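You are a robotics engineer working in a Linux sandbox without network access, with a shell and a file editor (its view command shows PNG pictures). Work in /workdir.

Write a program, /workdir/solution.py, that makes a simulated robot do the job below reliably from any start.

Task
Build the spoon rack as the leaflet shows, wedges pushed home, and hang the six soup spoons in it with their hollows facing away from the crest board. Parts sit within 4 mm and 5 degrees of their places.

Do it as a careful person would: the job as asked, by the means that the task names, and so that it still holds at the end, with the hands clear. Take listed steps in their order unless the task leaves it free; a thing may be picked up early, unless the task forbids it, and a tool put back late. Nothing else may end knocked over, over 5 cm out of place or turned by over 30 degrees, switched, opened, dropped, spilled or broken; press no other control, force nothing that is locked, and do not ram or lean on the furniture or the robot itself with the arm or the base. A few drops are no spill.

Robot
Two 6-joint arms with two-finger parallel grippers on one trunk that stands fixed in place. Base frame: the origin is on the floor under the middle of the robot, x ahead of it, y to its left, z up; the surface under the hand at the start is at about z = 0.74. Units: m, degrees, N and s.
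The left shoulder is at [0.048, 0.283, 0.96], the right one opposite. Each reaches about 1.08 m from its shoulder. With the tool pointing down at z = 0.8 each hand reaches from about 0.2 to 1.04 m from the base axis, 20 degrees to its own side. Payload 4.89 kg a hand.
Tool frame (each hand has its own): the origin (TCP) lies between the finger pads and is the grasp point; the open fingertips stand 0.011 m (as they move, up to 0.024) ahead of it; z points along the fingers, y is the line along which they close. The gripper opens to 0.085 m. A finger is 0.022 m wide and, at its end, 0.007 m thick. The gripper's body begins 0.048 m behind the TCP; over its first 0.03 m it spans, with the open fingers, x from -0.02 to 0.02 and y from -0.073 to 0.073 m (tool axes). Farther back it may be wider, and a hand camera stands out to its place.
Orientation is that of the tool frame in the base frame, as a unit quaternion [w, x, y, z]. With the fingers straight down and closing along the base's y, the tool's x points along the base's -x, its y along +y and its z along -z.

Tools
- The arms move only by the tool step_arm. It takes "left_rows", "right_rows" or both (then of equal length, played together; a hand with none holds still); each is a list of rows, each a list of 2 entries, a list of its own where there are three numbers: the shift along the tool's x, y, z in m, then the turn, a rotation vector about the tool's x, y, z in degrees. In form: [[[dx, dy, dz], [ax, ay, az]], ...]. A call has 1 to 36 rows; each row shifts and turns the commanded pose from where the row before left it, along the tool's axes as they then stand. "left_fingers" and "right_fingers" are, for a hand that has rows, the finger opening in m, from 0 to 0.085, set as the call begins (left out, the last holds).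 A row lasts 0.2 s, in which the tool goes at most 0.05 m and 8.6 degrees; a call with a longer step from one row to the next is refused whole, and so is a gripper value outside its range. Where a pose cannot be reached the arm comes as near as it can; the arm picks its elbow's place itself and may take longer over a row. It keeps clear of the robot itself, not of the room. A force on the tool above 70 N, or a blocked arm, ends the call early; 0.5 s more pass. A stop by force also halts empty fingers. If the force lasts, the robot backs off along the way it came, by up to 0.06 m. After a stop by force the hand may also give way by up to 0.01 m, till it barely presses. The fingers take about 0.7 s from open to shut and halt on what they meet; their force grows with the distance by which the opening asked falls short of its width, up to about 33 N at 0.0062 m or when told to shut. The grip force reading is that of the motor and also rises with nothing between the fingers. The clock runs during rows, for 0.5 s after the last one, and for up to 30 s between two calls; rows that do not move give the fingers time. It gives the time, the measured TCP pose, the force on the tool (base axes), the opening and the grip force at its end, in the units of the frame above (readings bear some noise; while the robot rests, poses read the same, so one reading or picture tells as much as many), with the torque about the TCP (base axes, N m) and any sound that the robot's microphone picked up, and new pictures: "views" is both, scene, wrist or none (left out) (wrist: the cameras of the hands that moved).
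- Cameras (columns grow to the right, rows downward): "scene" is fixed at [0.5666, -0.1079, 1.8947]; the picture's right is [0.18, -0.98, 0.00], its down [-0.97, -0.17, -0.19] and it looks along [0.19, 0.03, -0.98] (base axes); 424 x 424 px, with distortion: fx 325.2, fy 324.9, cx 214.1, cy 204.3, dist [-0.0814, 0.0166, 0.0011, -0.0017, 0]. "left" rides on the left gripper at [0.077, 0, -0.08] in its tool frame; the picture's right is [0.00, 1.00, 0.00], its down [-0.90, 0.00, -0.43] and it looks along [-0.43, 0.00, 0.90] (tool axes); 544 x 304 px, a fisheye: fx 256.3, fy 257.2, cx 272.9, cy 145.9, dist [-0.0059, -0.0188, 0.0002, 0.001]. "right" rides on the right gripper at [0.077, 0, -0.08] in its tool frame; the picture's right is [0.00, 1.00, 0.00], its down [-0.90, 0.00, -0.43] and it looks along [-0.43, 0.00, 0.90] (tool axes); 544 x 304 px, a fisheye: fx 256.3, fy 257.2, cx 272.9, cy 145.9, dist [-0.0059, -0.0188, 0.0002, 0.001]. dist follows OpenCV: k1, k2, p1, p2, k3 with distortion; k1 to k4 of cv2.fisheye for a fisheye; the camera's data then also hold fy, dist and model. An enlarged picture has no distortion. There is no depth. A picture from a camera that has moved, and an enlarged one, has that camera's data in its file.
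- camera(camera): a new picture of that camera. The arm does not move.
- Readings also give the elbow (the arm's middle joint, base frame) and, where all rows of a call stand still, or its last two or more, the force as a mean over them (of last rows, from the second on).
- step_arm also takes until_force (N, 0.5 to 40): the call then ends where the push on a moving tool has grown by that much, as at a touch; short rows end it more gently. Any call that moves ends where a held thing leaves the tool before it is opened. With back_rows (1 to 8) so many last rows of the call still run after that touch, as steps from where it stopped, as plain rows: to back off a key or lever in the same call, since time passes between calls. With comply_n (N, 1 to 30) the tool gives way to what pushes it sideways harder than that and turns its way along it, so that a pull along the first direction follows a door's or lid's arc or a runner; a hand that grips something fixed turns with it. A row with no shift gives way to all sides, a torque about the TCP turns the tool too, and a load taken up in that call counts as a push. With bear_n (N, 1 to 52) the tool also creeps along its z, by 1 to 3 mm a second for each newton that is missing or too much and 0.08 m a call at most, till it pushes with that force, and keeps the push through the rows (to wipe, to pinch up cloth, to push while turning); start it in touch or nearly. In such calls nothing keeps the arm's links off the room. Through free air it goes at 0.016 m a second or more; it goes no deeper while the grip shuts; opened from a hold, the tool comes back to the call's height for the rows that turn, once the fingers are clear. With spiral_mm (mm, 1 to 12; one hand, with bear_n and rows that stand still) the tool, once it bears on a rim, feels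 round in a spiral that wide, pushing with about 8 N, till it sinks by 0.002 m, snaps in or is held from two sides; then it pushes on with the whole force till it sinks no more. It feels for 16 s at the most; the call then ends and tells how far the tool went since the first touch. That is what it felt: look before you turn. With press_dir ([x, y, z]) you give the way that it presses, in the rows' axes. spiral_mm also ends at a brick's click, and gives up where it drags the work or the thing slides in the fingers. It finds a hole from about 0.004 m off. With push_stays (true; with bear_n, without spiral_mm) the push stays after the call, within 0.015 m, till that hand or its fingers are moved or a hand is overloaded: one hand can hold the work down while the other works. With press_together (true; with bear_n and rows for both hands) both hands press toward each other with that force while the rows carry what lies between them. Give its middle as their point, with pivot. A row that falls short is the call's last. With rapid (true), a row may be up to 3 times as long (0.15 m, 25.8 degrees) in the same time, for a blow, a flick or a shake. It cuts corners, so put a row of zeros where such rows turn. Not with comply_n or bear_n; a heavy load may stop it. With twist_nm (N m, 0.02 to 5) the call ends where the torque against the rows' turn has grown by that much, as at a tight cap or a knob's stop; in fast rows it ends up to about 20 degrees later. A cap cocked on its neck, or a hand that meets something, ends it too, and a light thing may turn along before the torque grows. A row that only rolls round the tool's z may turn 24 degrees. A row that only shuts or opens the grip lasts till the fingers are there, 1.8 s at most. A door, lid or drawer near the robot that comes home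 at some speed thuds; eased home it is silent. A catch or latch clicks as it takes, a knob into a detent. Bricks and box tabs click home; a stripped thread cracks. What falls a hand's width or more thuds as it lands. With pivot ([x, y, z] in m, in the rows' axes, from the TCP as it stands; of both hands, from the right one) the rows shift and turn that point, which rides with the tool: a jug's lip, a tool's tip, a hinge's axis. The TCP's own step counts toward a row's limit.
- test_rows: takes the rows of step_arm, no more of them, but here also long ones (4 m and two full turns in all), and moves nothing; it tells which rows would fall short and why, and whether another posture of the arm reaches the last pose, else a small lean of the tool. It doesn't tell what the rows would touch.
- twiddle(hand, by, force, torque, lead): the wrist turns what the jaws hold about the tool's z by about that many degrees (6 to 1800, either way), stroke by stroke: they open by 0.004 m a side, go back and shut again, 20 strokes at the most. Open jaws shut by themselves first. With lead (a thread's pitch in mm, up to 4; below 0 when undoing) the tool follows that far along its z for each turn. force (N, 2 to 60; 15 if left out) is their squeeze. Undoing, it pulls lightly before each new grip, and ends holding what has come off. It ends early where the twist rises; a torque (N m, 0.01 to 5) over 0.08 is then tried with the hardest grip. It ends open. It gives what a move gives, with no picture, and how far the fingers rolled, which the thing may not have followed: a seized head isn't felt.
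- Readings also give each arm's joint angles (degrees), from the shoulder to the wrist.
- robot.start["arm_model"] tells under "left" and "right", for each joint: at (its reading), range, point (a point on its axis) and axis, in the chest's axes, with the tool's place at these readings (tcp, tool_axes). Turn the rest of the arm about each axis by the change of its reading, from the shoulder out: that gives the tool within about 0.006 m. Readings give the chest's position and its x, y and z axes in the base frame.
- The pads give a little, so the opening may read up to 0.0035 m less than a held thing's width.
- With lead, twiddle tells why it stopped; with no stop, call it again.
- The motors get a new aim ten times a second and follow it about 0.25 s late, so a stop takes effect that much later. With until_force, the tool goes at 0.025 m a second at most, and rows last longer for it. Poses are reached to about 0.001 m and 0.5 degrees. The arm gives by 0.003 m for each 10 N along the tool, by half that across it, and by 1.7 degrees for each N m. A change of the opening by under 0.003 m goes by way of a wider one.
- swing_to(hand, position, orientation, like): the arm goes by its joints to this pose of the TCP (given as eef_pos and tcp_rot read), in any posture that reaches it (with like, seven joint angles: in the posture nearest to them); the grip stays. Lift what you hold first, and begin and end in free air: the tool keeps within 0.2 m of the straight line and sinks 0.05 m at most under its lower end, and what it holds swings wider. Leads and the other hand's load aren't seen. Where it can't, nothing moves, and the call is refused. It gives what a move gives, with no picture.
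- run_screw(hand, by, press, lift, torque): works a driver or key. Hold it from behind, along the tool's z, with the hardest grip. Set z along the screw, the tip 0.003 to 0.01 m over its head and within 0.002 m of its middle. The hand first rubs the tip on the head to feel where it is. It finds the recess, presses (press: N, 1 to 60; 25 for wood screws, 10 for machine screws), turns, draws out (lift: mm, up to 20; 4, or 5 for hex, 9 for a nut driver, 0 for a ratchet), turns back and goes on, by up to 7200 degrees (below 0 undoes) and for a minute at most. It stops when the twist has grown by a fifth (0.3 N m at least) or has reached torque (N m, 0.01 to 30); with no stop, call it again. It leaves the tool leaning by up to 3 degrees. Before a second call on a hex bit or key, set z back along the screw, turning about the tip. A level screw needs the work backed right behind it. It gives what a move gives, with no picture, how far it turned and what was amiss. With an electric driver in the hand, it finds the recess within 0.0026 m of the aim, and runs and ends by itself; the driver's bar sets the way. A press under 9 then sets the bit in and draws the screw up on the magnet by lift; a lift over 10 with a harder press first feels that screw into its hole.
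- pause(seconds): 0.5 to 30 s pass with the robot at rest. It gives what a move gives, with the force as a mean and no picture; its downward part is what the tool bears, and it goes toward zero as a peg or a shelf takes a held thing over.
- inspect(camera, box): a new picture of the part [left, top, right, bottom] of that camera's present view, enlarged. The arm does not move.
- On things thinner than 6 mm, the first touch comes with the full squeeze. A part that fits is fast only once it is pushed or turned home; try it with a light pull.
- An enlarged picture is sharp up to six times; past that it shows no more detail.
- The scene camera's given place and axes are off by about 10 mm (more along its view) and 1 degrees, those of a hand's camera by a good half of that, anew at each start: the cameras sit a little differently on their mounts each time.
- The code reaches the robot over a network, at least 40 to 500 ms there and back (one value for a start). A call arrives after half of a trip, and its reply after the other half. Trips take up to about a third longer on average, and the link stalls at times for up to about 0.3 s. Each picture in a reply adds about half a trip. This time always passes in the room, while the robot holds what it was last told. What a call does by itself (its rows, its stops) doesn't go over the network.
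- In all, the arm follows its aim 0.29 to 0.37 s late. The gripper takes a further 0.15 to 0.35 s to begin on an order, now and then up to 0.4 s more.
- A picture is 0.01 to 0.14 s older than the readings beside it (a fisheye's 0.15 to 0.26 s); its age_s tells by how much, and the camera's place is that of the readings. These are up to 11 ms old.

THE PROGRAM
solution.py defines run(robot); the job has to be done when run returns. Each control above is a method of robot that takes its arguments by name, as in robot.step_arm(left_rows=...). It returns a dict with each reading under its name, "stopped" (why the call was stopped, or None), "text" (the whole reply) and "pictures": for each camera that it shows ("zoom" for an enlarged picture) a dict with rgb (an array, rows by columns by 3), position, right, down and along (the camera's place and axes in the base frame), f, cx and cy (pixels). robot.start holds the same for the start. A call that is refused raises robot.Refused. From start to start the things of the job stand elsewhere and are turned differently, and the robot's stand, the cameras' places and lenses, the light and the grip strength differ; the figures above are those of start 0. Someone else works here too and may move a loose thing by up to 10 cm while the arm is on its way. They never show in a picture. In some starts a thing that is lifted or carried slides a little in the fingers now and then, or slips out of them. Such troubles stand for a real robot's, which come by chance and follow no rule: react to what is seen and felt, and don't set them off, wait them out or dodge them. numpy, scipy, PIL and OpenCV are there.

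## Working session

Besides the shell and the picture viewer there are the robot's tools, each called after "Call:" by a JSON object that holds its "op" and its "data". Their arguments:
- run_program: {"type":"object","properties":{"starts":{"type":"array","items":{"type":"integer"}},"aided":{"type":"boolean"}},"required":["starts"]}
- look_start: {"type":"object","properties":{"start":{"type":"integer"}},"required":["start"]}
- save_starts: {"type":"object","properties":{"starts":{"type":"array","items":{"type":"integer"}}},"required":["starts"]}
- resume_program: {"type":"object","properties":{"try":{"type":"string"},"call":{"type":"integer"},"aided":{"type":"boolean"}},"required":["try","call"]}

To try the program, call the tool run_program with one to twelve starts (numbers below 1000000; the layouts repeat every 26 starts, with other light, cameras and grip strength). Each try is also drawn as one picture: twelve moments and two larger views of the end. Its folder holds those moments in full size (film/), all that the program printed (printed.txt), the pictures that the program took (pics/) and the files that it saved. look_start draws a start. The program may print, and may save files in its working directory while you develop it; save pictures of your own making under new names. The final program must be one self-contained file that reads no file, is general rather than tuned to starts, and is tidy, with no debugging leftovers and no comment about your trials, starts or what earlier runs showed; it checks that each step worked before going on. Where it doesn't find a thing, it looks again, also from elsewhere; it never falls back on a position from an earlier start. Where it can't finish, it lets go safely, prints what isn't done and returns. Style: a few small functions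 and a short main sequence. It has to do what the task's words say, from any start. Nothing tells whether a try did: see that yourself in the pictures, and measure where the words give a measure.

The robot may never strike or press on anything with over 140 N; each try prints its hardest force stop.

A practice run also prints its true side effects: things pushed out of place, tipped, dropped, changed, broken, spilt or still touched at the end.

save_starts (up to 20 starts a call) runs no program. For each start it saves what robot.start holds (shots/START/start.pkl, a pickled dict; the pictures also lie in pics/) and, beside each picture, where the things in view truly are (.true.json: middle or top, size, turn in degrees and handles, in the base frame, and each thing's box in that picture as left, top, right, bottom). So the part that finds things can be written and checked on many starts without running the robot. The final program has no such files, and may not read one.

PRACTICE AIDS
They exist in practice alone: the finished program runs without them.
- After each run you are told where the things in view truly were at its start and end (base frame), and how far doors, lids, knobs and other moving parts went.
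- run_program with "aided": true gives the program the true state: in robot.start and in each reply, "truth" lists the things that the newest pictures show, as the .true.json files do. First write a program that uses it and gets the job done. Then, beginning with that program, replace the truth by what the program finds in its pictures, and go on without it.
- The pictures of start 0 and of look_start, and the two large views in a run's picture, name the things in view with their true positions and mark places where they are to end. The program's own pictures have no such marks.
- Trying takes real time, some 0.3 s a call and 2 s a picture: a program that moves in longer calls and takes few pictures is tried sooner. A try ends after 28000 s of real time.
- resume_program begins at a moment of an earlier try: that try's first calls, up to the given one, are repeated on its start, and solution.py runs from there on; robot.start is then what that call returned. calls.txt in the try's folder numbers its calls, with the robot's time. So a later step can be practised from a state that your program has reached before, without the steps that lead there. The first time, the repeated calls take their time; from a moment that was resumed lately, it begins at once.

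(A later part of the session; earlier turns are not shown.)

```bash
cd /workdir; cat src/80_tasks.py src/90_main.py; cat dev/debug.py
```

```text
# ---------------------------------------------------------------- handling a part

def fit_loose(room, thing, views, starts, spread):
    """Fits a loose part; one that seems to lie level on the bench or on a rest's rails is laid quite flat there."""
    spoon = thing.shape.bowl > 0
    fit = best_fit(room, [thing], views, starts, spread, spoon)
    lying = laid(thing.shape, thing.pose, 14 * (spoon and thing.centre[2] > BENCH + 16))
    favour = 0.2 - 0.02 * abs(thing.centre[2] - carry(lying, thing.shape.centre)[2]) - 0.008 * apart(lying, thing.pose)[1]
    if favour > 0.02:
        level = best_fit(room, [thing], views, [lying], np.array(LEVEL) / 4, spoon, shifted(pose(), thing.centre))
        fit = level if level.merit + favour > fit.merit else fit
        fit.place(fit.state)
    if spoon:
        thing.pose = shifted(thing.pose, -Z * np.clip(afloat(room, thing), -1.5, 2))
    thing.awry = abs(roll(thing.pose)) > 12
    return fit


def locate(room, thing, hands):
    """Looks at a thing from two sides and corrects its pose; returns the views."""
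    views, known = [], thing.pose
    for _ in range(2):
        views.append(look_at(hands, thing.centre, 130 + thing.shape.radius, views))
    if thing in room.rack:
        fit = best_fit(room, room.rack, views, [flat(known, FOOT.thick)], LEVEL)
    elif thing in room.stock:
        Fit(room.stocked(), views, LEVEL, room.things)
        known, fit = thing.pose, Fit([thing], views, (0.5, 0.5, 0.3, 0.3, 0.3, 0.3), room.things)
    elif thing.shape in FOOTPRINTS:
        fit = best_fit(room, [thing], views, variants(room, thing), LEVEL)
    else:
        for base, rails in zip(room.things, room.things[1:]):
            if base.shape in RESTS and base.distance(thing.centre) < 100:
                Fit([base, rails], views, GUESSES[base.shape][1], room.things)
        fit = fit_loose(room, thing, views, variants(room, thing), leeway(room, thing.shape))
    if fit.support < (0.42 if thing.shape.bowl else 0.5):
        thing.pose = known
        if thing.shape in LOOSE:
            room.things = room.without(thing)
        else:
            room.dropped.add(thing.shape)
        raise Trouble(f"the {thing.shape.name} is not where it was")
    return views


def grasp(room, move, views):
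    """Shuts the fingers on a thing, after a last look from close by."""
    hand, thing, grip = move.hand, move.thing, move.grip
    hand.go(thing.pose @ grip.pose @ pose(z=-BACK), grip.opening)
    view = hand.look()
    last = Fit([Thing(thing.shape, thing.pose)], [view], (1, 1, 1, 0.7, 0.7, 0.7), room.without(thing))
    if last.seen > 10 and last.support < 0.3:
        raise Trouble(f"the {thing.shape.name} has been moved")
    if thing in room.rack:
        Fit([thing], views + [view], np.array(LEVEL) / 6, room.things)
    elif thing.shape in LOOSE:
        fit_loose(room, thing, views + [view], [thing.pose], [1.5] * 6)
    goal = thing.pose @ grip.pose
    if not (hand.settle(goal @ pose(z=-14), 0.5 if thing.shape is FOOT else 1, pose(z=20))
            or hand.shift(goal[:3, 2] * 14, 3, until_force=5)):
        hand.settle(goal, 1, pose(z=20))
    short = (inv(hand.tool) @ goal)[2, 3] > 3.5
    if not short:
        hand.grip(0)
    least = grip.width if thing.shape is WEDGE and not grip.rough else grip.width - 5
    if short or not least < hand.width < grip.width + (9 if grip.rough else 4):
        room.misses.append(goal)
        hand.release(grip.opening)
        raise Trouble(f"the fingers did not get hold of the {thing.shape.name}")
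    hand.adopt(thing, grip)
    thing.origin, thing.awry = thing.pose, thing.awry or grip.rough


def rake(room, thing):
    """Draws a small part to where it can be gripped, if the shut fingertips reach its top."""
    for _, hand, tool, shift in sorted(rakes(room, thing), key=lambda option: option[0])[:1]:
        hand.grip(0)
        hand.go(shifted(tool, 20 * Z))
        hand.settle(shifted(tool, 6 * Z), 1)
        hand.shift(-16 * Z, 1, until_force=2)
        hand.shift(shift, 3, bear_n=4, press_dir=(-hand.aim[2, :3]).tolist())
        hand.aim, thing.pose = hand.tool, shifted(thing.pose, shift)
        hand.shift(20 * Z, 5)


def take(room, plan, move):
    """Takes a thing up, unless it is held already; plan gives the move anew once the thing has been looked at."""
    thing, views = move.thing, []
    if thing not in room.loads():
        views = locate(room, thing, [move.hand] if np.isfinite(move.cost) else room.working())
        move = plan(thing)
    if np.isinf(move.cost):
        if views and thing.shape in SMALL:
            rake(room, thing)
        raise Trouble(f"no grip brings the {thing.shape.name} nearer to its place")
    if views:
        grasp(room, move, views)
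        move.hand.shift(LIFT, 6)
    return move


def put_down(hand, target):
    """Lowers the load at a pose till it is borne, and lets go."""
    thing, goal = hand.load, target @ inv(hand.hold)
    hand.go(shifted(goal, LIFT))
    hand.shift(Z * (goal[2, 3] - hand.tool[2, 3] - 2), 3, until_force=3)
    hand.release(hand.grasp.width + 22)
    thing.pose, thing.awry, thing.relays = laid(thing.shape, target), False, thing.relays + 1


def check_hold(room, hand, view):
    """Corrects the load's pose in the hand from a view of it."""
    thing, fits = hand.load, []
    for spread in (np.array((2, 0.4, 2, 1.5, 2.5, 1.5)) / (3 if thing.shape is WEDGE else 1), (5, 0.6, 5, 2, 9, 2)):
        thing.pose = hand.tool @ hand.hold
        fits.append(Fit([thing], [view], spread, room.things, hand.tool))
    fit = fits[1] if fits[1].support > fits[0].support + 0.12 else fits[0]
    fit.place(fit.state)
    if fit.support > 0.5:
        hand.hold = inv(hand.tool) @ thing.pose
    thing.pose = hand.tool @ hand.hold


def check_rack(room, views, spread):
    """Corrects the rack's pose from views of its boards, or of the foot alone till both sides stand."""
    boards = [thing for thing in room.rack if thing.shape not in SMALL] if len(room.rack) > 2 else room.rack[:1]
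    fit = Fit(boards, views, np.array(LEVEL) * spread / LEVEL[0], room.things)
    if fit.seen > 30 and fit.support < 0.33:
        fit.place(np.zeros(6))
        raise Trouble("the rack is not where it was")
    for thing in room.rack:
        thing.pose = thing.pose if thing in boards else fit.motion @ thing.pose


def seated_tool(room, move, hold, shift):
    """The tool's pose with the move's part, so held, at this shift from where it is to be let go."""
    return room.rack[0].pose @ pose(*shift) @ move.seat.release @ move.target @ inv(hold)


def standing_out(room, move):
    """How far each point of the load is yet from where it is to be let go, along its way in."""
    site, seat = room.rack[0].pose, move.seat
    return carry(move.thing.pose - site @ seat.release @ move.target, seat.shape.balls[:, :3]) @ site[:3, :3] @ seat.out


def peck(room, move, along, across):
    """Pushes the load at its seat's opening, shifted so far along and across the pads; tells whether it went in."""
    hand, seat, view = move.hand, move.seat, move.hand.look()
    if seat.shape in LOOSE:
        check_hold(room, hand, view)
    check_rack(room, [view], 1.5)
    goal, out = seated_tool(room, move, hand.hold, 0 * Z), room.rack[0].pose[:3, :3] @ seat.out
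    aside = 3 * Z if seat.shape is WEDGE else np.cross(goal[:3, 1], out) * along
    points = carry(hand.hold, seat.shape.balls[:, :3])
    lead = points @ goal[:3, :3].T @ out
    tip = pose(*points[lead < lead.min() + 1].mean(0))
    start = min(seat.depth + 7, standing_out(room, move).max())
    if not hand.settle(shifted(goal, out * start + aside + goal[:3, 1] * across), tip=tip):
        if seat.shape is WEDGE:
            hand.shift(-7.5 * Z, 0.5, until_force=1.5)
        hand.shift(-14 * out, 1.5, until_force=min(seat.force, 5))
        if seat.shape is SHELF:
            check_hold(room, hand, hand.look())
    if standing_out(room, move).max() < seat.depth - 3:
        hand.shift(-out * (standing_out(room, move).mean() + seat.beyond), 2, until_force=seat.force)
        if seat.shape is SHELF or standing_out(room, move).max() < 8:
            return True
    hand.shift(out * max(seat.depth + 12 - standing_out(room, move).min(), 8), 6)
    return False


def regrip(room, move):
    """Stands a side on the foot beside its slot, or the crest board in the forks, and grips it anew.

    That undoes any sliding in the fingers, which is hard to measure on a board that is seen edge on.
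    """
    hand, thing, seat, grip = move.hand, move.thing, move.seat, move.grip
    aside, heights = (-0.12 * seat.pose[:3, 3], (20,)) if seat.shape is SIDE else (0 * X, (0, 15, 40))
    hand.shift(LIFT, 6)
    hand.hold = inv(grip.hold) @ pose(z=-45)
    above = seated_tool(room, move, hand.hold, aside + (seat.depth + 10) * Z)
    hand.go(above)
    hand.settle(above, 1)
    hand.shift(-(seat.depth + 63 - heights[0]) * Z, 2.5, until_force=2.5)
    hand.load, along = None, abs(seat.shape.plane[:3, 0])
    hand.grip(grip.width + 5)
    starts = [room.rack[0].pose @ pose(*aside + height * Z) @ seat.pose @ move.target for height in heights]
    view = hand.look()
    check_rack(room, [view], 4)
    best_fit(room, [thing], [view], starts, np.r_[(0.7 + 7 * along) * (1, 1, 0.01), along + 0.01])
    hand.settle(thing.pose @ grip.pose, 1)
    hand.grip(0)
    if abs(hand.width - grip.width) > 4:
        hand.release(grip.opening)
        raise Trouble(f"the fingers lost the {thing.shape.name}")
    hand.adopt(thing, grip)
    hand.shift(Z * (12 if seat.shape is SIDE else 3), 4)


def feel_in(room, move):
    """Carries the load to its seat and feels for the opening; tells whether it went in."""
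    hand, seat = move.hand, move.seat
    stage = seated_tool(room, move, hand.hold, seat.stage)
    if seat.shape in LOOSE:
        hand.go(stage)
    elif not hand.go(stage, until_force=2.5) and peck(room, move, 0, 0):
        return True
    for count, shifts in enumerate(seat.pecks):
        if seat.shape is CREST or seat.shape is SIDE and count % 6 == 0:
            regrip(room, move)
        if peck(room, move, *shifts):
            return True
    return False


def insert(room, move):
    """Brings the load into its seat and lets go."""
    hand, thing, seat = move.hand, move.thing, move.seat
    if not feel_in(room, move):
        hand.shift(room.rack[0].pose[:3, :3] @ (seat.stage - seat.out * (seat.depth + 12)))
        thing.awry = seat.shape in LOOSE
        room.dropped.add(seat.shape)
        raise Trouble(f"{seat.name} did not go in")
    hand.load, thing.pose, thing.seat = None, room.rack[0].pose @ seat.pose @ move.target, seat
    room.rack.append(thing)
    if seat.shape is WEDGE:
        hand.grip(move.grip.width + seat.spare)
        push_home(room, move, 32)
    else:
        hand.release(move.grip.width + seat.spare)


def push_home(room, move, distance):
    """Pushes on a part in its seat with the shut fingers, from this distance, till it is tight."""
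    hand, out = move.hand, room.rack[0].pose[:3, :3] @ move.seat.out
    if not hand.settle(seated_tool(room, move, inv(move.grip.hold), distance * move.seat.out - 2 * Z), 1, pose(z=20)):
        hand.grip(0)
        hand.shift(-(distance + 7) * out, 1, until_force=4 if move.seat.shape is WEDGE else 20)
    hand.shift(12 * out, 4)
    hand.shift(-BACK * hand.aim[:3, 2], 10)


# ---------------------------------------------------------------- checking the work

def at_home(room, thing, views):
    """Whether a part is all the way in its seat, by these views and as many more as it takes to tell."""
    spread = (4, 3, 3, 3, 6, 3) if thing.shape.bowl else (3, 1, 1, 1, 1, 2) if thing.shape is WEDGE else (2, 2, 2, 1, 1, 1)
    for more in range(4):
        for _ in range(max(2 - len(views), more > 0)):
            views.append(look_at(room.working(), thing.centre, 230, views[-3:]))
            check_rack(room, views[-2:], 3)
        seated, out = thing.pose, room.rack[0].pose[:3, :3] @ thing.seat.out
        fit = best_fit(room, [thing], views[-2:], [shifted(seated, out * far) for far in (0, 6, 12, 18)], spread)
        home, thing.pose = thing.shape.bowl > 0 or (thing.pose - seated)[:3, 3] @ out < 2.2, seated
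        if fit.support > 0.5 and (home and fit.seen > 35 or more > 1):
            return home
    room.rack.remove(thing)
    room.dropped.add(thing.shape)
    thing.pose, thing.seat = thing.origin, None
    raise Trouble(f"the {thing.shape.name} is not in its place")


def verify(room, thing, views):
    """Checks by eye that a part is in its seat, and pushes it home again if it stands out."""
    seat, distance = thing.seat, 32 if thing.shape is WEDGE else 70
    for _ in range(3):
        if at_home(room, thing, views):
            return
        costs = GRIPS[seat.shape].costs + seating(room, room.without(thing), seat, room.rack[0].pose)
        move = Move(room, thing, costs, seat.shape.turns, seat)
        if np.isfinite(move.cost):
            move.hand.go(seated_tool(room, move, inv(move.grip.hold), distance * seat.out + 25 * Z), 20)
            push_home(room, move, distance)
        views.clear()
    print(f"{seat.name} may not be quite home")


def review(room, offset=0):
    """Looks the whole bench over again and finds the rack, the stand and, with empty hands, the loose parts anew."""
    views = overview(room, offset)
    for group in (room.rack, room.stocked()):
        starts = [group[0].pose]
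        if Fit(group, nearest(views, group[0], 4), LEVEL, room.things).support < 0.45:
            room.things = room.without(*group)
            starts += [where @ turn for _, where in guesses(room, group[0].shape, views)[:3] for turn in FOOT.turns]
            room.things += group
            best_fit(room, group, nearest(views, group[0], 4), starts, LEVEL)
    if not room.loads():
        take_stock(room, views)


# ---------------------------------------------------------------- the steps of the job

def move_aside(room, thing, things):
    """Lays a small part down at a spot that is free among these things, if it can be got there."""
    plan = functools.partial(relay_move, room, next(seat for seat in SEATS if seat.shape is thing.shape), things)
    move = plan(thing)
    if np.isfinite(move.cost):
        move = take(room, plan, move)
        put_down(move.hand, move.target)


def drag(room, way):
    """Drags the foot along as much of the way as one grip on the strip beside a slot allows."""
    foot, known = room.rack[0], GRIPS[FOOT]
    costs = np.maximum.accumulate(strains(room, room.without(foot), FOOT, way[:, None] @ known.poses, LIFT)) + known.costs
    count = np.isfinite(costs).any((1, 2)).sum()
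    if count < 2:
        raise Trouble("the foot cannot be dragged")
    move = Move(room, foot, costs[count - 1:count], way[count - 1:])
    hand = move.hand
    grasp(room, move, locate(room, foot, [hand]))
    tools = [hand.aim, *way[1:count] @ inv(hand.hold) @ inv(hand.tool) @ hand.aim]
    hand.follow([tool for a, b in zip(tools, tools[1:]) for tool in between(a, b, 7, 2.5)])
    hand.release(move.grip.opening)
    locate(room, foot, [hand])


def place_foot(room):
    """Gets the foot to where all seats can be reached, with no small part in its way or shut in by the rack."""
    for _ in range(4):
        room.rack[0].pose = facing(room, room.rack[0].pose)
        way = way_to_site(room)
        passing = [Thing(FOOT, where) for where in way]
        things = built(facing(room, way[-1])) + passing + room.without(room.rack[0])
        swept = floor_plan(room, passing, False)
        for thing in sorted(small_things(room), key=lambda thing: thing not in room.loads()):
            blocking = len(way) > 1 and floor_gaps(room, swept, thing.shape, thing.pose) < 8
            shut_in = taking(room, things, thing).min() > 3 + taking(room, room.things, thing).min()
            if blocking or shut_in or thing in room.loads():
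                move_aside(room, thing, things)
        if len(way) == 1:
            break
        drag(room, way)
    room.rack[0].pose = facing(room, room.rack[0].pose)


def empty_seats(room, seats):
    return [seat for seat in seats if all(thing.seat is not seat for thing in room.rack)]


def fill(room, seat):
    """Brings a part into a seat, by way of free spots on the bench if need be."""
    for _ in range(4):
        parts = room.loads() or [thing for thing in room.things if thing.shape is seat.shape and not thing.seat]
        if not parts:
            room.dropped.add(seat.shape)
            raise Trouble(f"{seat.name} was not found")
        move = take(room, functools.partial(best_move, room, seat), best_move(room, seat, *parts))
        if move.seat:
            insert(room, move)
            return verify(room, move.thing, [move.hand.look()])
        put_down(move.hand, move.target)
    raise Trouble(f"{seat.name} could not be brought within reach")


def build(room, seats):
    """Checks all that is in the rack and fills those of these seats that are empty, till none is left."""
    while True:
        views = []
        for thing in [] if room.loads() else room.rack[1:]:
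            verify(room, thing, views)
        if not empty_seats(room, seats):
            return
        for seat in empty_seats(room, seats):
            fill(room, seat)


def persist(room, step, *arguments):
    """Does a step; after trouble, looks the bench over and takes the step up again, eight times at most for one part."""
    setbacks = []
    while True:
        try:
            if setbacks and step is not survey:
                review(room, (0, 120, 250)[len(setbacks) % 3])
            return step(room, *arguments)
        except Trouble as trouble:
            setbacks.append(len(room.rack))
            if setbacks.count(len(room.rack)) > 8:
                raise
            print(f"{trouble}; looking again")


def finish(room):
    """Puts back what is still held, draws the hands clear and tells what is not done."""
    for hand in sorted(room.hands, key=Hand.resting):
        try:
            if hand.load:
                put_down(hand, hand.load.origin)
            hand.go(hand.rest)
        except (Trouble, hand.robot.Refused) as trouble:
            print(trouble)
    missing = [seat.name for seat in empty_seats(room, SEATS)]
    print("not in the rack: " + ", ".join(missing) if missing else "the rack is built and the spoons hang in it")
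def run(robot):
    room = Room(robot)
    try:
        orient(room, robot.start["pictures"])
        persist(room, survey)
        persist(room, place_foot)
        persist(room, build, SEATS[:4])
        persist(room, review)
        persist(room, build, SEATS[:8])
        persist(room, build, SEATS)
    except (Trouble, robot.Refused) as trouble:
        print("giving up:", trouble)
    finish(room)
import pickle, time as _time, traceback
np.set_printoptions(precision=1, suppress=True, linewidth=220)
LOG, PK = open("log.txt", "w"), open("log.pkl", "wb")
STATE = dict(room=None, calls=0, views=0)
def say(*a): LOG.write(" ".join(str(x) for x in a) + "\n"); LOG.flush()
def keep(**d): pickle.dump(d, PK); PK.flush()
SH = {"rack foot": FOOT, "rack side": SIDE, "rack shelf": SHELF, "wedge": WEDGE, "crest board": CREST, "short cherry soup spoon": SHORT_SPOON, "long ash soup spoon": LONG_SPOON}
def sname(shape): return shape.name + ("%d" % shape.high[1] if shape in UNDERLAYS else "")
def gname(g): return 'w%.0f at%s lean%.0f tw%.0f bank%d cam%s' % (g.width, (g.hold[:3, 3] + g.hold[:3, 2] * fingertip(g.width)).round().astype(int), tilt(g.hold @ pose(rx=180)), abs(numbers(g.pose @ inv(g.hold))[5]), g.bank, g.hold[:2, 0].round())
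_step = Hand.follow
def _logged(self, poses, opening=None, **options):
    STATE["room"] = self.room; STATE["calls"] += (len(poses) + 35) // 36
    if self.load and len(poses) > 7: say("     carry z", [int(carry(p @ self.hold, self.load.shape.centre)[2] - BENCH) for p in poses[::max(len(poses) // 10, 1)]])
    try: return _step(self, poses, opening, **options)
    finally:
        if options.get("views") is None:
            say("    ", self.name[0], "#%d t%.0f" % (STATE["calls"], self.reply["time_s"]), "n%d" % len(poses), "" if opening is None else "open %.1f" % opening, options or "", "at", self.tool[:3, 3],
                "err", self.tool[:3, 3] - self.aim[:3, 3], "%.1f" % apart(self.tool, self.aim)[1], "F", self.force, "w%.1f" % self.width,
                (self.reply["stopped"] or "")[:70], [l for l in self.reply["text"].split("\n") if "out of reach" in l] or "", self.reply.get("sound") or "")
Hand.follow = _logged
_view = Hand.view
def _viewed(self, picture):
    view = _view(self, picture)
    view.truth = self.reply.get("truth"); view.index = STATE["views"]; STATE["views"] += 1
    keep(picture=dict(picture, rgb=cv2.imencode(".png", picture["rgb"])[1]), tcp=view.tool[:3, 3], hand=self.name, width=self.width, bench=self.lens.bench, error=self.lens.error, truth=view.truth,
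         poses=[(sname(t.shape), t.pose) for t in self.room.things], load=self.load and self.room.things.index(self.load), frame=self.room.bench, length=self.room.length)
    return view
Hand.view = _viewed
def true_of(thing, views):
    found = [t for v in views[-1:] for t in (getattr(v, "truth", None) or []) if SH.get(t["name"]) is thing.shape]
    if not found: return ""
    t = min(found, key=lambda t: norm(np.array(t["centre"]) * 1000 - thing.centre))
    turn = (t["yaw"] - yaw(thing.pose) + 90) % 180 - 90
    return "TRUE-belief %s yaw %.1f tilt %.0f/%.0f" % (np.array(t["centre"]) * 1000 - thing.centre, turn, t["tilt"], tilt(thing.pose))
_fit = Fit.__init__
def _fitted(self, things, views, *a, **k):
    _fit(self, things, views, *a, **k)
    if STATE.get("verbose"):
        t = things[0]
        say("   fit", t.shape.name + "+" * (len(things) > 1), [getattr(v, "index", -1) for v in views], "sup %.2f seen %.0f" % (self.support, self.seen), self.state, true_of(t, views),
            "roll %.0f afloat %.1f" % (roll(t.pose), afloat(STATE["room"], t)) if t.shape.bowl and tilt(t.pose) < 70 else "")
        keep(index=getattr(views[-1], "index", -1), fitted=[(sname(t.shape), t.pose) for t in things])
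Fit.__init__ = _fitted
def _wrap(name, describe=lambda *a: "", verbose=None):
    inner = globals()[name]
    def outer(*a, **k):
        say("==" if name in ("fill", "place_foot", "review", "build") else " -", name, describe(*a), "#%d cpu%.0f" % (STATE["calls"], _time.process_time()))
        before = STATE.get("verbose")
        if verbose is not None: STATE["verbose"] = verbose
        try: return inner(*a, **k)
        except Trouble as e:
            if name in ("build", "place_foot", "review"): say("!! TROUBLE", e)
            raise
        finally:
            STATE["verbose"] = before
            if name == "review": save_room(a[0], "room_review%d.pkl" % STATE["calls"]); say("  found", " ".join("%s%s" % (t.shape.name[:2], t.centre.round().astype(int)) for t in a[0].things if t.shape in LOOSE and not t.seat))
    globals()[name] = outer
_wrap("fill", lambda room, seat: "%d %s" % (SEATS.index(seat), seat.name), True)
_wrap("place_foot", verbose=True); _wrap("build", verbose=True); _wrap("review", verbose=False)
_wrap("locate", lambda room, thing, hand: "%s %s" % (thing.shape.name, thing.centre))
_wrap("grasp", lambda room, m, v: "%s %s %s cost %.1f %s" % (m.thing.shape.name, m.hand.name, gname(m.grip), m.cost, "to seat" if m.seat else "to %s" % numbers(m.target)[[0, 1, 5]]))
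_wrap("verify", lambda room, t, v: t.shape.name); _wrap("peck", lambda room, m, a, b: "%s %s" % (a, b))
for _n in ("rake", "insert", "put_down", "drag", "push_home", "finish", "regrip"): _wrap(_n)
def rack_truth(views, shape):
    T = views and views[-1].truth or []
    foot = [t for t in T if t["name"] == "rack foot"]
    if not foot: return
    room = STATE["room"]; site = min((pose(*np.array(foot[0]["centre"]) * 1000 + 11 * Z, rz=foot[0]["yaw"] + a) for a in (0, 180)), key=lambda p: apart(p, room.rack[0].pose)[1])
    say("  TRUE rack:", " ".join("%s%s y%.0f t%.0f" % (t["name"].split()[-1][:2], carry(inv(site), np.array(t["centre"]) * 1000), (t["yaw"] - yaw(site) + 180) % 360 - 180, t["tilt"]) for t in T if SH.get(t["name"]) is shape and t["centre"][2] > 0.8 and abs(carry(inv(site), np.array(t["centre"]) * 1000)[0]) < 150))
_verify = verify
def verify(room, thing, views):
    try: return _verify(room, thing, views)
    finally: rack_truth(views, thing.shape)
def save_room(room, name):
    pickle.dump(dict(bench=room.bench, length=room.length, clutter=room.layers[1][0].values < 0, things=[(sname(t.shape), t.pose) for t in room.things], seats=[SEATS.index(t.seat) if t.seat else None for t in room.things], ready=[h.lens.calibrated for h in room.hands]), open(name, "wb"))
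_survey = survey
def survey(room):
    try: _survey(room)
    except Trouble as e: say("!! TROUBLE", e); raise
    save_room(room, "room.pkl")
    say("explored", [(t.shape.name[:2]) for t in room.things], [(h.lens.calibrated, h.lens.error) for h in room.hands])
_run = run
def run(robot):
    try: _run(robot)
    except Exception as e:
        say("!! ENDED", traceback.format_exc()); print("ENDED", repr(e)[:200])
    finally: say("end cpu%.0f" % _time.process_time())
SKIP = set()
_empty = empty_seats
def empty_seats(room, seats): return [s for s in _empty(room, seats) if s not in SKIP]
def persist(room, step, *arguments):
    setbacks = []
    while True:
        try:
            if setbacks and step is not survey: review(room, (0, 120, 250)[len(setbacks) % 3])
            return step(room, *arguments)
        except Trouble as trouble:
            setbacks.append((len(room.rack), len(SKIP)))
            if setbacks.count(setbacks[-1]) > 3:
                seat = (empty_seats(room, arguments[0]) + [None])[0] if arguments else None
                if not seat or seat.shape not in SMALL or room.loads() or len(SKIP) > 1: raise
                SKIP.add(seat); say("!! SKIPPED", seat.name)
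```

```bash
cd /workdir; cat dev/load.py dev/sum.py dev/ex.py tmp/v.py dev/sub.py dev/build.sh; python3 dev/sum.py 020
```

```text
import glob,sys
sys.path.insert(0,'/workdir/dev')
for _f in sorted(glob.glob('/workdir/src/*.py')): exec(compile(open(_f).read(),_f,'exec'))
from truth import *
from PIL import Image
import time
np.set_printoptions(precision=2,suppress=True,linewidth=170)
SH={'rack foot':FOOT,'rack side':SIDE,'rack shelf':SHELF,'wedge':WEDGE,'crest board':CREST,'short cherry soup spoon':SHORT_SPOON,'long ash soup spoon':LONG_SPOON}
def true_things(T):
    out=[]
    for t in T:
        s=SH[t['name']]; c=np.array(t['centre'])*1000
        a=t['yaw']+(180 if s in(WEDGE,LONG_SPOON,SHORT_SPOON) else 0)
        th=Thing(s,pose(*c,rz=a)@pose(*-s.centre)); th.tilt=t['tilt']; out.append(th)
    return out
def draw(view,things,others=(),scale=1,colour=(255,0,255)):
    im=cv2.resize(view.picture['rgb'],None,fx=scale,fy=scale,interpolation=cv2.INTER_CUBIC)
    for t in things:
        e=Edges(view,[t],[o for o in list(things)+list(others) if o is not t],2)
        for p in e.pixels: cv2.circle(im,tuple(np.rint(((p+.5)*scale-.5)*16).astype(int)),10,colour,-1,cv2.LINE_AA,4)
    return im
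def montage(ims,cols,out='/workdir/tmp/a.png'):
    w=max(i.shape[1] for i in ims); rows=[]
    for k in range(0,len(ims),cols):
        h=max(i.shape[0] for i in ims[k:k+cols]); r=np.zeros((h,w*cols,3),np.uint8)
        for j,i in enumerate(ims[k:k+cols]): r[:i.shape[0],j*w:j*w+i.shape[1]]=i
        rows.append(r)
    Image.fromarray(np.vstack(rows)).save(out)
import pickle
NAMES={s.name:s for s in (FOOT,SIDE,SHELF,WEDGE,CREST,LONG_SPOON,SHORT_SPOON,STAND)}
NAMES.update({s.name+"%d"%s.high[1]:s for s in UNDERLAYS})
class _L: pass
def records(run):
    f=open(glob.glob(f'/workdir/runs/{run}/log.pkl')[0],'rb'); R=[]
    while True:
        try: R.append(pickle.load(f))
        except Exception: break
    if 'views' in R[0]: return R[0]['views']
    V=[r for r in R if 'picture' in r]
    for r in R:
        if 'index' in r: V[r['index']].setdefault('fitted',[]).extend(r['fitted'])
    return V
class logged:
    def __init__(self,run): self.R=records(run); self.C={}
    def __len__(self): return len(self.R)
    def __getitem__(self,i):
        if isinstance(i,slice): return [self[k] for k in range(len(self.R))[i]]
        if i not in self.C:
            v=self.R[i]; l=_L(); l.bench=v['bench']; l.error=v['error']; p=dict(v['picture'])
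            if p['rgb'].ndim<3: p['rgb']=cv2.imdecode(p['rgb'],1)
            w=View(p,l,v['tcp'],gripper_balls(v['width'])[:-4]) if v['hand']!='scene' else View(p,l)
            w.things=[Thing(NAMES[n],p) for n,p in v['poses'] if n in NAMES]; w.truth=v['truth']; w.hand=v['hand']; w.fitted=[Thing(NAMES[n],p) for n,p in v.get('fitted',[])]; w.load=v.get('load'); w.index=i; w.frame=v.get('frame'); self.C[i]=w
        return self.C[i]
def survey_log(run, calibrated=True):
    D=pickle.load(open(glob.glob(f'/workdir/runs/{run}/log.pkl')[0],'rb')); lenses={}; V=[]
    for v in D['views']:
        if v['hand'] not in lenses:
            l=lenses[v['hand']]=_L(); l.bench=v['bench']; l.true=[w['error'] for w in D['views'] if w['hand']==v['hand']][-1]
            l.error=l.true.copy() if calibrated else np.zeros(7)
        w=View(v['picture'],lenses[v['hand']],v['tcp'],gripper_balls(v['width'])[:-4]); w.hand=v['hand']; w.truth=v['truth']; w.index=len(V)
        w.things=[Thing(NAMES[n],p) for n,p in v['poses'] if n in NAMES]; V.append(w)
    room=Room.__new__(Room); room.things=[]; room.layers=[]; room.hands=[]; room.bench=D['bench']
    return room,V
S12=[0,1,2,3,5,6,7,8,13,15,16,22]
exec(open('/workdir/dev/fake.py').read())
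NAMES[LEAFLET.name]=LEAFLET
def load_room(s,path=None):
    D=pickle.load(open(path or f'/workdir/tmp/room{s}.pkl','rb')); room=Room(Fake(s)); room.bench,room.length,room.wall=D['bench'],D['length'],-30
    room.layers=[blanket(265)]
    for hand in room.hands: hand.withdraw(); hand.lens.calibrated=not(s in(1,16) and hand.name=='right')
    room.wall=30; room.things=[Thing(NAMES[n],p) for n,p in D['things']]
    room.rack=[t for t in room.things if t.shape is FOOT]; room.stock=[t for t in room.things if t.shape in (STAND,SIDE,CREST)]
    room.layers=[blanket(130,room.length),(Field(D['clutter'],CORNER,CELL),11)]
    for t,k in zip(room.things,D.get('seats',[])):
        if k is not None: t.seat=SEATS[k]; room.rack.append(t)
    return room
def blame(room,hand,tool,opening,skip):
    j=hand.joints(tool); sl=hand.slack(j)
    if sl<2: return -100+sl,'reach j%d'%np.argmin(np.minimum(j-LIMITS[:,0],LIMITS[:,1]-j))+'=%.0f'%j[np.argmin(np.minimum(j-LIMITS[:,0],LIMITS[:,1]-j))]
    b=np.r_[hand.chain(j)[1],placed(tool,gripper_balls(opening))]; loc=carry(inv(room.bench),b[:,:3]); c={'bench':loc[:,2],'wall':loc[:,1]+room.wall}
    for k,(f,h) in enumerate(room.layers): c['layer%d'%k]=extruded(f(loc),loc[:,2]-h)
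    for k,t in enumerate(room.things):
        if t not in skip: c[t.shape.name+str(k)]=t.distance(b[:,:3])
    for o in room.hands:
        if o is not hand:
            idle=o.idle; c['other arm']=(spatial.distance.cdist(b[:,:3],idle[:,:3])-idle[:,3]).min(1)-15
    n=min(c,key=lambda n:(c[n]-b[:,3]).min()); g=c[n]-b[:,3]; i=g.argmin()
    return g[i],'%s ball%d(r%.0f) sl%.0f'%(n,i,b[i,3],sl)
def why(room,shape,place,lift,skip,top=3):
    out=[]; G=GRIPS[shape]
    for hand in room.hands:
        for g in G.each:
            t=place@g.pose; r=[blame(room,hand,x,g.opening,skip) for x in (t,t@pose(z=-BACK),shifted(t,lift))]
            k=int(np.argmin([r[0][0],r[1][0]-6,r[2][0]-6])); out.append((r[k][0]-6*(k>0),'%s %s k%d %s'%(hand.name[0],gname(g),k,r[k][1])))
    return ' | '.join('%.0f %s'%o for o in sorted(out,reverse=True)[:top])
def gname(g): return 'w%.0f at%s lean%.0f tw%.0f b%d'%(g.width,(g.hold[:3,3]+g.hold[:3,2]*fingertip(g.width)).round().astype(int),tilt(g.hold@pose(rx=180)),abs(numbers(g.pose@inv(g.hold))[5]),g.bank)
def topview(room,extra=()):
    im=np.dstack([(room.layers[1][0].values<0)*120]*3).astype(np.uint8)
    for t,col in [(t,(255,100,0)) for t in room.things]+list(extra):
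        for p in (carry(inv(room.bench)@t.pose,t.shape.points)[:,:2]-CORNER)/CELL: cv2.circle(im,tuple(p.astype(int)),0,col,-1)
    im=cv2.copyMakeBorder(im,0,max(0,600-im.shape[0]),0,0,0)[:600]
    return np.ascontiguousarray(im.transpose(1,0,2)[::-1,::-1])
# compact summary of run logs: python dev/sum.py 017 [starts]
import sys,glob,re
for d in sorted(glob.glob('/workdir/runs/%s_start*'%sys.argv[1]),key=lambda d:int(d.split('start')[-1])):
    s=d.split('start')[-1]
    if sys.argv[2:] and s not in sys.argv[2:]: continue
    try: L=open(d+'/log.txt').read().split('\n')
    except OSError: continue
    out=[]; k=0; last={}; t=0; prev=''
    for l in L:
        m=re.search(r' t(\d+) n',l); t=m.group(1) if m else t
        if l.startswith('== fill'): out.append(' '+l.split()[2]+':')
        elif l.startswith('== review'): out.append('(rev)')
        elif l.startswith(' - grasp'):
            m=re.search(r'(left|right) w(\d+).*lean(\d+) tw(\d+) bank(-?\d+).*cost (\S+) to (seat)?',l); out.append('%s%s%s%s%s'%(m.group(1)[0].upper(),m.group(3),'t' if m.group(4)!='0' else '','b' if m.group(5)!='0' else '','' if m.group(7) else '>'))
        elif l.startswith(' - insert'): k=0
        elif l.startswith(' - rake'): out.append('{rake}')
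        elif l.startswith(' - regrip'): out.append('g')
        elif l.startswith(' - peck'): k+=1; out.append('+' if k>1 else '')
        elif l.startswith(' - push_home') and not prev.startswith(' - peck'): out.append('^')
        elif l.startswith('!!'): out.append('['+re.sub(r'\b(the|TROUBLE|cherry|ash|spoon) ?','',l[3:])[:38]+']')
        elif 'TRUE rack' in l:
            for p in re.findall(r'(\w\w)\[([^\]]*)\] y(\S+) t(\d+)',l):
                x,y,z=map(float,p[1].split()); last[p[0],round(x/50),round(y/25)]=(x,y,z,int(p[3]))
        if l.startswith(' - '): prev=l
        if 'out of reach' in l and l.startswith('    '): out.append('{reach}')
        if 'thud' in l: out.append('{thud}')
    print(s,'t=%s'%t,''.join(out),L[-2][:12] if len(L)>1 else '')
    print('    we',[(abs(v[0]),v[3]) for k,v in last.items() if k[0]=='we'],'sp',[(int(v[2]),v[3]-90) for k,v in last.items() if k[0]=='sp'])
# ex.py run pattern [n-th] [back-to pattern] : compact excerpt of a log ending at a pattern
import sys,re
L=open('/workdir/runs/%s/log.txt'%sys.argv[1]).read().split('\n')
i=[k for k,l in enumerate(L) if re.search(sys.argv[2],l)][int(sys.argv[3]) if sys.argv[3:] else 0]
back=sys.argv[4] if sys.argv[4:] else '^ - grasp'
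j,i=(i,i+int(back[1:])) if back[0]=='+' else (max(k for k in range(i) if re.search(back,L[k])),i)
for l in L[j:i+1]:
    if 'carry z' in l or ('fit foot' in l and 'F' not in sys.argv[5:]): continue
    l=re.sub(r'stopped in row (\d+) \(\w+ hand\): the force on the tool.*',r'STOP\1',l.replace("{'until_force': ","{")); l=re.sub(r' +',' ',l).replace('[ ','[').replace('TRUE-belief','T')
    print(l[:170])
# v.py run cols scale idx...   (overlay of believed poses at the time of the picture)
exec(open('/workdir/dev/load.py').read())
V=logged(sys.argv[1]); ims=[]
for i in sys.argv[4:]:
    raw=i.endswith('r'); v=V[int(i.rstrip('r'))]
    im=draw(v,[] if raw else v.things,scale=float(sys.argv[3])); cv2.putText(im,i,(5,20),0,.7,(255,0,0),2); ims.append(im)
montage(ims,int(sys.argv[2]))
def sub(p,*pairs):
    p='/workdir/src/'+p; s=open(p).read()
    for a,b in zip(pairs[::2],pairs[1::2]):
        assert s.count(a)==1,(p,a,s.count(a)); s=s.replace(a,b)
    open(p,'w').write(s)
#!/bin/bash
# usage: dev/build.sh [extra files...]
cd /workdir; python - "$@" <<'P'
import glob,sys
parts=[open(f).read().strip('\n') for f in sorted(glob.glob('src/*.py'))+sys.argv[1:]]
open('solution.py','w').write('\n\n\n'.join(parts)+'\n')
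P
python -m py_compile solution.py && wc -l solution.py; rm -rf __pycache__
34 t=1810  0:L30 1:L10g+ 2:R0 3:R20+(rev) 4:[wedge is not where it was](rev) 4:R10 5:L10 6:L0>R0 7:L10 8:L50 9:R0 10:R0 11:L40 12:R20>L10 13:R10++ 14:R32t>R20^^ end cpu453
    we [(99.0, 0), (101.0, 0), (99.0, 1), (99.0, 1)] sp [(144, 4), (144, 3), (145, 2), (99, -8), (99, -9), (99, -9)]
37 t=1718  0:R20 1:L10 2:R0 3:R20(rev) 4:L0>R20 5:L40 6:L0>R10 7:L20 8:L60 9:R0 10:R10 11:R32t>L10 12:R0>R10 13:R16b>L10 14:R24>R20 end cpu423
    we [(99.4, 0), (98.6, 0), (98.5, 0), (99.5, 0)] sp [(144, 4), (144, -1), (144, 1), (98, -6), (98, -8), (99, -9)]
38 t=1736 L16> 0:L20 1:L0 2:L0 3:L10(rev) 4:[wedge is not where it was](rev) 4:R40 5:L40 6:L0>R10 7:L12>L0 8:L30 9:R10+ 10:R10 11:R40t>L10 12:R10++ 13:R10++ 14:R20 end cpu485
    we [(99.4, 0), (98.8, 1), (99.1, 1), (99.1, 0)] sp [(144, 4), (145, -4), (144, 1), (98, -4), (98, -5), (99, -11)]
40 t=1953 L16> 0:L40 1:L10 2:R0 3:R20(rev) 4:R40 5:L20 6:L0>R0 7:L10 8:L40 9:R0+ 10:R0 11:R10 12:R0>L10 13:R16>[fingers did not get hold of short ](rev) 13:R16>L10 14:R40t>L20 end cpu471
    we [(99.9, 1), (98.5, 0), (99.6, 1), (98.0, 0)] sp [(144, 0), (144, 4), (144, 1), (98, -7), (98, -7), (98, -8)]
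43 t=2761 L16> 0:L30 1:L10 2:L0[shelf slipped out of left hand](rev) 2:L0+ 3:L20(rev) 4:R20+[wedge is not in its place](rev) 4:L0>R40^ 5:L40^ 6:L0>R20 7:R90>[wedge slipped out of right hand](rev) 7:R90>R78>L0[wedge is not in its place](rev) 7:L24>L0 8:L30 9:R0 10:R0 11:R10[long slipped out of right hand](rev) 11:R10 12:R0>R10 13:R16>[short slipped out of right hand](rev) 13:R10 14:R32t>R10++ end cpu828
    we [(99.6, 0), (99.5, 0), (98.9, 0), (98.0, 180)] sp [(144, 4), (144, 0), (144, 2), (99, -7), (99, -8), (98, -3)]
45 t=2072 R16> 0:L20 1:L0 2:L0 3:L20(rev) 4:L0>R50 5:L40 6:L0>R10 7:L24>L0 8:L40 9:R0 10:R10 11:R33>L10 12:R0>L10 13:R0>L10 14:{rake}[no grip brings short nearer to its pla](rev) 14:R16t>[short slipped out of right hand](rev) 14:R24>L20 end cpu573
    we [(99.4, 1), (98.8, 1), (97.2, 1), (99.1, 1), (98.1, 0)] sp [(144, 2), (144, 0), (144, 2), (144, 3), (98, -8), (98, -6), (99, -11)]
46 t=2658 R40>R16> 0:R40g++ 1:L10 2:L20 3:L40(rev) 4:R40^ 5:L40^ 6:[wedge is not where it was](rev) 6:R30 7:L0>L20 8:L60 9:R0 10:R12t>L0[long slipped out of left hand](rev) 10:L0 11:R52t>L10 12:R0>[short slipped out of right hand](rev) 12:R0>L10 13:R16>[short slipped out of right hand](rev) 13:L10 14:R52t>L20++++++++ end cpu646
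    we [(100.1, 0), (99.3, 0), (99.9, 0), (99.4, 0)] sp [(144, 0), (144, -1), (144, 0), (144, 2), (99, -6), (98, -4), (98, 0)]
47 t=2060  0:L30 1:L10 2:R0 3:R30(rev) 4:R40 5:L40 6:L0>R20 7:L30 8:L50 9:R0 10:R0 11:R24t>L10 12:R10++ 13:R12>[fingers did not get hold of short ](rev) 13:R12>[fingers did not get hold of short ](rev) 13:R16>L10 14:R32tb>[short slipped out of right hand](rev) 14:R20 end cpu551
    we [(99.3, 0), (98.7, 1), (99.3, 0), (99.8, 0)] sp [(144, 1), (144, 0), (144, 1), (144, 2), (98, -3), (98, -8), (99, -10)]
49 t=2308 L16> 0:L40 1:L20 2:R10 3:R30(rev) 4:R40^ 5:L40^^ 6:[wedge is not where it was](rev) 6:L0>R10 7:L0>L50 8:R50 9:R0 10:R0[long slipped out of right hand](rev) 10:R0 11:L130>[long is not where it was](rev) 11:L10 12:R40 13:R0>L10 14:R48t>L20 end cpu608
    we [(100.0, 0), (98.5, 0), (99.3, 0), (99.2, 0)] sp [(144, 2), (144, -2), (144, 2), (144, 2), (144, -2), (99, -15), (98, -8), (99, -8)]
50 t=2800  0:L30 1:L10 2:R0 3:R30(rev) 4:R10 5:L10 6:L0>[wedge has been moved](rev) 6:L0>R10[wedge slipped out of right hand](rev) 6:R10 7:L0>L20 8:L60g+ 9:R10 10:L40++++++++++[a long did not go in](rev) 10:L0 11:R52t>L10 12:R0>L10 13:R40t>[fingers did not get hold of short ](rev) 13:R40>[short slipped out of right hand](rev) 13:R12t>[fingers did not get hold of short ](rev) 13:R48t>L10 14:[short is not where it was](rev) 14:R0>[short slipped out of right hand](rev) 14:R20 end cpu859
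    we [(99.4, 0), (99.6, 0), (99.6, 0), (98.5, 0), (99.5, 0)] sp [(144, -2), (144, 5), (144, 5), (98, -6), (98, -5), (98, -8)]
55 t=2318 R10>R16> 0:R30 1:L10g+ 2:R0 3:R10(rev) 4:R20 5:L40^ 6:L10>R10 7:{rake}[no grip brings wedge nearer to its pla](rev) 7:{rake}[no grip brings wedge nearer to its pla](rev) 7:{rake}[no grip brings wedge nearer to its pla](rev) 7:{rake}[no grip brings wedge nearer to its pla][SKIPPED a wedge](rev) 8:L50 9:R0 10:R0 11:R40t>L10 12:R10++ 13:L10 14:{rake}[no grip brings short nearer to its pla](rev) 14:R16t>R20 end cpu679
    we [(99.3, 0), (98.7, 1), (99.2, 0)] sp [(144, 0), (144, 0), (144, 1), (98, -6), (98, -7), (99, -11)]
59 t=2030 R0>L0>R16>L16> 0:R50 1:L10 2:R0 3:R30++(rev) 4:R40^ 5:L20 6:L0>R20 7:L40t>L30 8:L60 9:R0 10:R0 11:R32>L10 12:L10 13:R0>L10 14:R40t>L20 end cpu470
    we [(99.0, 1), (99.2, 0), (98.9, 1), (99.4, 0)] sp [(144, 0), (144, 1), (144, 2), (99, -10), (98, -8), (99, -9)]
```

```bash
cd /workdir; grep -n -A14 " - rake" runs/020_start55/log.txt | cut -c1-220 | head -70
```

```text
539: - rake  #339 cpu338
540-     l #340 t1022 n1 open 0.0  at [1042.9  107.8  794.1] err [ 0.6 -0.4 -0.7] 0.4 F [ 0.  -0.5 -0.2] w0.2   
541-     l #341 t1025 n11   at [1051.7   66.8  801. ] err [-0.1  0.4  1.8] 0.3 F [-0.5  0.8 -0.2] w0.2   
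542-     l #342 t1027 n4  {'until_force': 5} at [1051.6   65.7  784.4] err [-0.3 -0.5  0.2] 0.3 F [-0.6 -0.2  0.3] w0.2   
543-     l #343 t1028 n1  {'until_force': 5} at [1051.5   65.7  784.1] err [-0.5 -1.  -0.7] 0.4 F [-0.3 -0.3  0.4] w0.2   
544-     l #344 t1029 n1  {'until_force': 5} at [1051.2   66.5  785.2] err [-1.  -0.6 -0.2] 0.2 F [ 0.  -0.8  0.9] w0.2   
545-     l #345 t1032 n16  {'until_force': 2} at [1052.    67.2  777.1] err [-0.2  0.1  0.2] 0.3 F [-0.4  0.9  0.5] w0.2 stopped in row 11 (left hand): the force on the tool changed by as muc  
546-     l #346 t1035 n12  {'bear_n': 4, 'press_dir': [0.6521243316807329, 0.0016667709224990794, 0.7581102016888106]} at [1020.9   84.5  765.3] err [ -0.1  -0.6 -11.6] 0.4 F [ 1.3 -0.5  3. ] w0.2   
547-     l #347 t1037 n4   at [1020.7   85.2  782.7] err [-0.2  0.7 -2.6] 0.0 F [ 0.  -0.6 -0.4] w0.2   
548-!! TROUBLE no grip brings the wedge nearer to its place
549-== review  #347 cpu340
550-     l #348 t1042 n22   at [ 486.7  510.2 1113.9] err [ 3.3  0.5 -2.9] 0.5 F [ 0.  -0.8  0.2] w0.2   
551-     r #349 t1046 n8   at [ 786.4 -400.3 1058.8] err [ 0.5 -2.1  1.5] 0.1 F [ 0.4  0.  -0.4] w0.0   
552-     r #351 t1049 n3   at [ 808.  -299.  1060.4] err [-1.6  0.7  0.9] 0.3 F [ 0.2 -0.1 -1.1] w0.0   
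553-     r #353 t1052 n4   at [ 799.3 -151.6 1060.3] err [-0.3 -1.9  0.8] 0.1 F [-0.2 -1.  -0.7] w0.0   
--
643: - rake  #385 cpu385
644-     l #386 t1166 n1 open 0.0  at [1035.8  111.5  789.3] err [ 0.3  0.8 -0.5] 0.3 F [ 0.2 -0.9 -0.4] w0.2   
645-     l #387 t1170 n16   at [1053.8   67.4  798.4] err [ 0.2  0.8 -0.8] 0.2 F [0.6 1.1 0.3] w0.2   
646-     l #388 t1172 n4  {'until_force': 5} at [1053.1   65.9  784.8] err [-0.3 -0.3 -0.7] 0.6 F [-0.4  0.6 -0.5] w0.2   
647-     l #389 t1175 n16  {'until_force': 2} at [1054.1   66.6  777.2] err [0.7 0.4 0.2] 0.6 F [ 0.7  0.5 -0.1] w0.2 stopped in row 10 (left hand): the force on the tool changed by as muc  
648-     l #390 t1177 n6  {'bear_n': 4, 'press_dir': [0.655136441315085, -0.000791882768002933, 0.7555101694766844]} at [1038.3   75.2  772.5] err [ 0.5 -0.  -4.5] 0.6 F [-0.7  0.5 -0.4] w0.2   
649-     l #391 t1178 n4   at [1037.6   75.9  792.2] err [-0.7  0.7 -0.3] 0.1 F [ 0.1 -0.5 -0.1] w0.2   
650-!! TROUBLE no grip brings the wedge nearer to its place
651-== review  #391 cpu386
652-     l #392 t1184 n22   at [ 479.6  506.6 1111.2] err [-3.8 -3.1 -5.6] 0.5 F [0. 0. 0.] w0.2   
653-     r #393 t1187 n11   at [ 836.3 -413.5 1028.7] err [-1.   1.4  0.1] 0.5 F [ 0.2 -0.2  0. ] w0.0   
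654-     r #395 t1190 n6   at [ 687.9 -317.8 1057.4] err [ 1.2 -0.5 -1.3] 0.3 F [ 0.4 -0.9  0.1] w0.0   
655-     r #397 t1195 n12   at [ 907.  -205.3 1043.5] err [-1.6 -0.7 -1.2] 0.5 F [ 0.6 -0.6  0.6] w0.0   
656-     r #399 t1198 n4   at [ 794.4  -91.2 1038.6] err [ 1.4 -0.7 -0.3] 0.3 F [-0.1  0.2 -0.1] w0.0   
657-     r #401 t1201 n5   at [ 927.4   59.2 1037.1] err [ 0.2 -3.  -0.9] 0.4 F [ 1.3  0.4 -0.3] w0.0   
--
739: - rake  #425 cpu436
740-     l #426 t1313 n1 open 0.0  at [1035.1  109.8  791. ] err [-0.1 -0.4  0.4] 0.1 F [0. 0. 0.] w0.2   
741-     l #427 t1317 n16   at [1053.6   65.9  798.2] err [ 0.2 -0.9 -1. ] 0.1 F [ 0.4 -1.7  0.4] w0.2   
742-     l #428 t1319 n4  {'until_force': 5} at [1053.6   67.3  785.7] err [0.2 0.1 0.1] 0.2 F [ 0.   0.1 -0.3] w0.2   
743-     l #429 t1322 n16  {'until_force': 2} at [1053.5   66.3  777. ] err [ 0.1 -0.9 -0.1] 0.2 F [-0.7 -0.2 -0.2] w0.2 stopped in row 12 (left hand): the force on the tool changed by as muc  
744-     l #430 t1324 n6  {'bear_n': 4, 'press_dir': [0.6559453251768853, -1.3119240797803456e-05, 0.7548084062902822]} at [1037.7   75.2  775.4] err [-0.1 -1.  -1.7] 0.2 F [ 0.1 -0.4  0.2] w0.2   
745-     l #431 t1326 n4   at [1038.4   76.3  794.5] err [ 0.7  1.1 -0.9] 0.0 F [-0.2 -0.7  0.4] w0.2   
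746-!! TROUBLE no grip brings the wedge nearer to its place
747-== review  #431 cpu437
748-     l #432 t1331 n22   at [ 483.8  510.1 1115.9] err [ 0.4  0.4 -0.9] 0.3 F [ 0.5  0.2 -0.3] w0.2   
749-     r #433 t1333 n6   at [ 665.1 -397.4 1056.9] err [-0.8  0.8 -0.4] 0.2 F [-0.4  0.1  0.9] w0.0   
750-     r #435 t1338 n8   at [ 898.4 -285.3 1053.9] err [0.7 0.4 1.1] 0.4 F [0.1 0.1 0.3] w0.0   
751-     r #437 t1342 n5   at [ 734.2 -185.6 1058.5] err [-1.3  1.6 -1. ] 0.2 F [0.2 0.6 0.8] w0.0   
752-     r #439 t1346 n8   at [ 907.9  -42.6 1047. ] err [ 0.2  0.2 -0.5] 0.4 F [ 0.1  0.  -0.2] w0.0   
753-     r #441 t1349 n5   at [ 754.    87.8 1052.3] err [-1.7  0.1 -0.5] 0.2 F [ 0.3 -0.8  1. ] w0.0   
--
834: - rake  #463 cpu479
835-     l #464 t1450 n1 open 0.0  at [1034.9  113.1  789.8] err [ 0.3  0.4 -0.6] 0.0 F [ 0.5  0.5 -0.4] w0.2   
836-     l #465 t1454 n16   at [1053.9   69.7  799. ] err [ 0.   1.  -0.2] 0.1 F [-0.5 -0.2  0.6] w0.2   
837-     l #466 t1456 n4  {'until_force': 5} at [1054.3   67.7  784.3] err [ 0.5 -0.5 -0.9] 0.2 F [-0.3 -0.4 -0.5] w0.2   
838-     l #467 t1457 n1  {'until_force': 5} at [1054.1   68.8  786.1] err [ 0.6 -0.   0.2] 0.4 F [-0.4  0.5 -0.2] w0.2   
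839-     l #468 t1460 n16  {'until_force': 2} at [1053.6   68.9  777. ] err [0.1 0.1 0.1] 0.3 F [-0.3  0.4  1.5] w0.2 stopped in row 10 (left hand): the force on the tool changed by as muc  
840-     l #469 t1462 n6  {'bear_n': 4, 'press_dir': [0.6558436242272588, 0.00045231817633633475, 0.7548966392617742]} at [1037.7   77.5  773.5] err [-0.2 -0.3 -3.4] 0.3 F [-0.1  0.   0.1] w0.2   
841-     l #470 t1464 n4   at [1037.4   77.4  792.6] err [-0.3 -0.1 -0.9] 0.1 F [ 0.  -0.5 -0.4] w0.2   
842-!! TROUBLE no grip brings the wedge nearer to its place
843-!! SKIPPED a wedge
844-== review  #470 cpu480
845-     l #471 t1469 n22   at [ 480.5  510.  1119.4] err [-2.9  0.3  2.6] 0.4 F [ 0.1  1.5 -0.1] w0.2   
846-     r #472 t1472 n8   at [ 784.9 -398.7 1056.7] err [-1.  -0.5 -0.6] 0.4 F [-0.1  0.2  0.6] w0.0   
847-     r #474 t1474 n3   at [ 808.3 -299.1 1059.4] err [-1.3  0.6 -0.1] 0.5 F [0.4 0.7 0. ] w0.0   
848-     r #476 t1478 n4   at [ 801.  -148.4 1061. ] err [1.4 1.3 1.5] 0.3 F [ 0.3 -0.9 -0.4] w0.0   
--
1286: - rake  #674 cpu599
1287-     r #675 t2076 n1 open 0.0  at [ 961.1 -332.3  842.7] err [ 0.1 -0.1  0.1] 0.2 F [ 0.6 -0.1  0.2] w0.0   
1288-     r #677 t2086 n38   at [ 965.5 -350.1  799.9] err [ 0.   0.1 -0.3] 0.1 F [-0.6  0.6 -0.6] w0.0   
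1289-     r #678 t2087 n4  {'until_force': 5} at [ 965.7 -351.1  786.1] err [ 0.3 -0.8 -0.3] 0.3 F [-0.2  0.1  0.3] w0.0   
1290-     r #679 t2092 n16  {'until_force': 2} at [ 966.6 -351.   772. ] err [ 1.2 -0.7  0.1] 0.3 F [ 0.  -0.4  0. ] w0.0 stopped in row 16 (right hand): the force on the tool changed by as mu  
1291-     r #680 t2094 n6  {'bear_n': 4, 'press_dir': [-0.42286667718142823, -0.0008030871521001834, 0.906191551704475]} at [ 983.9 -351.1  771.9] err [ 0.5 -0.8  0. ] 0.2 F [-1.6 -1.2  4.8] w0.0   
```

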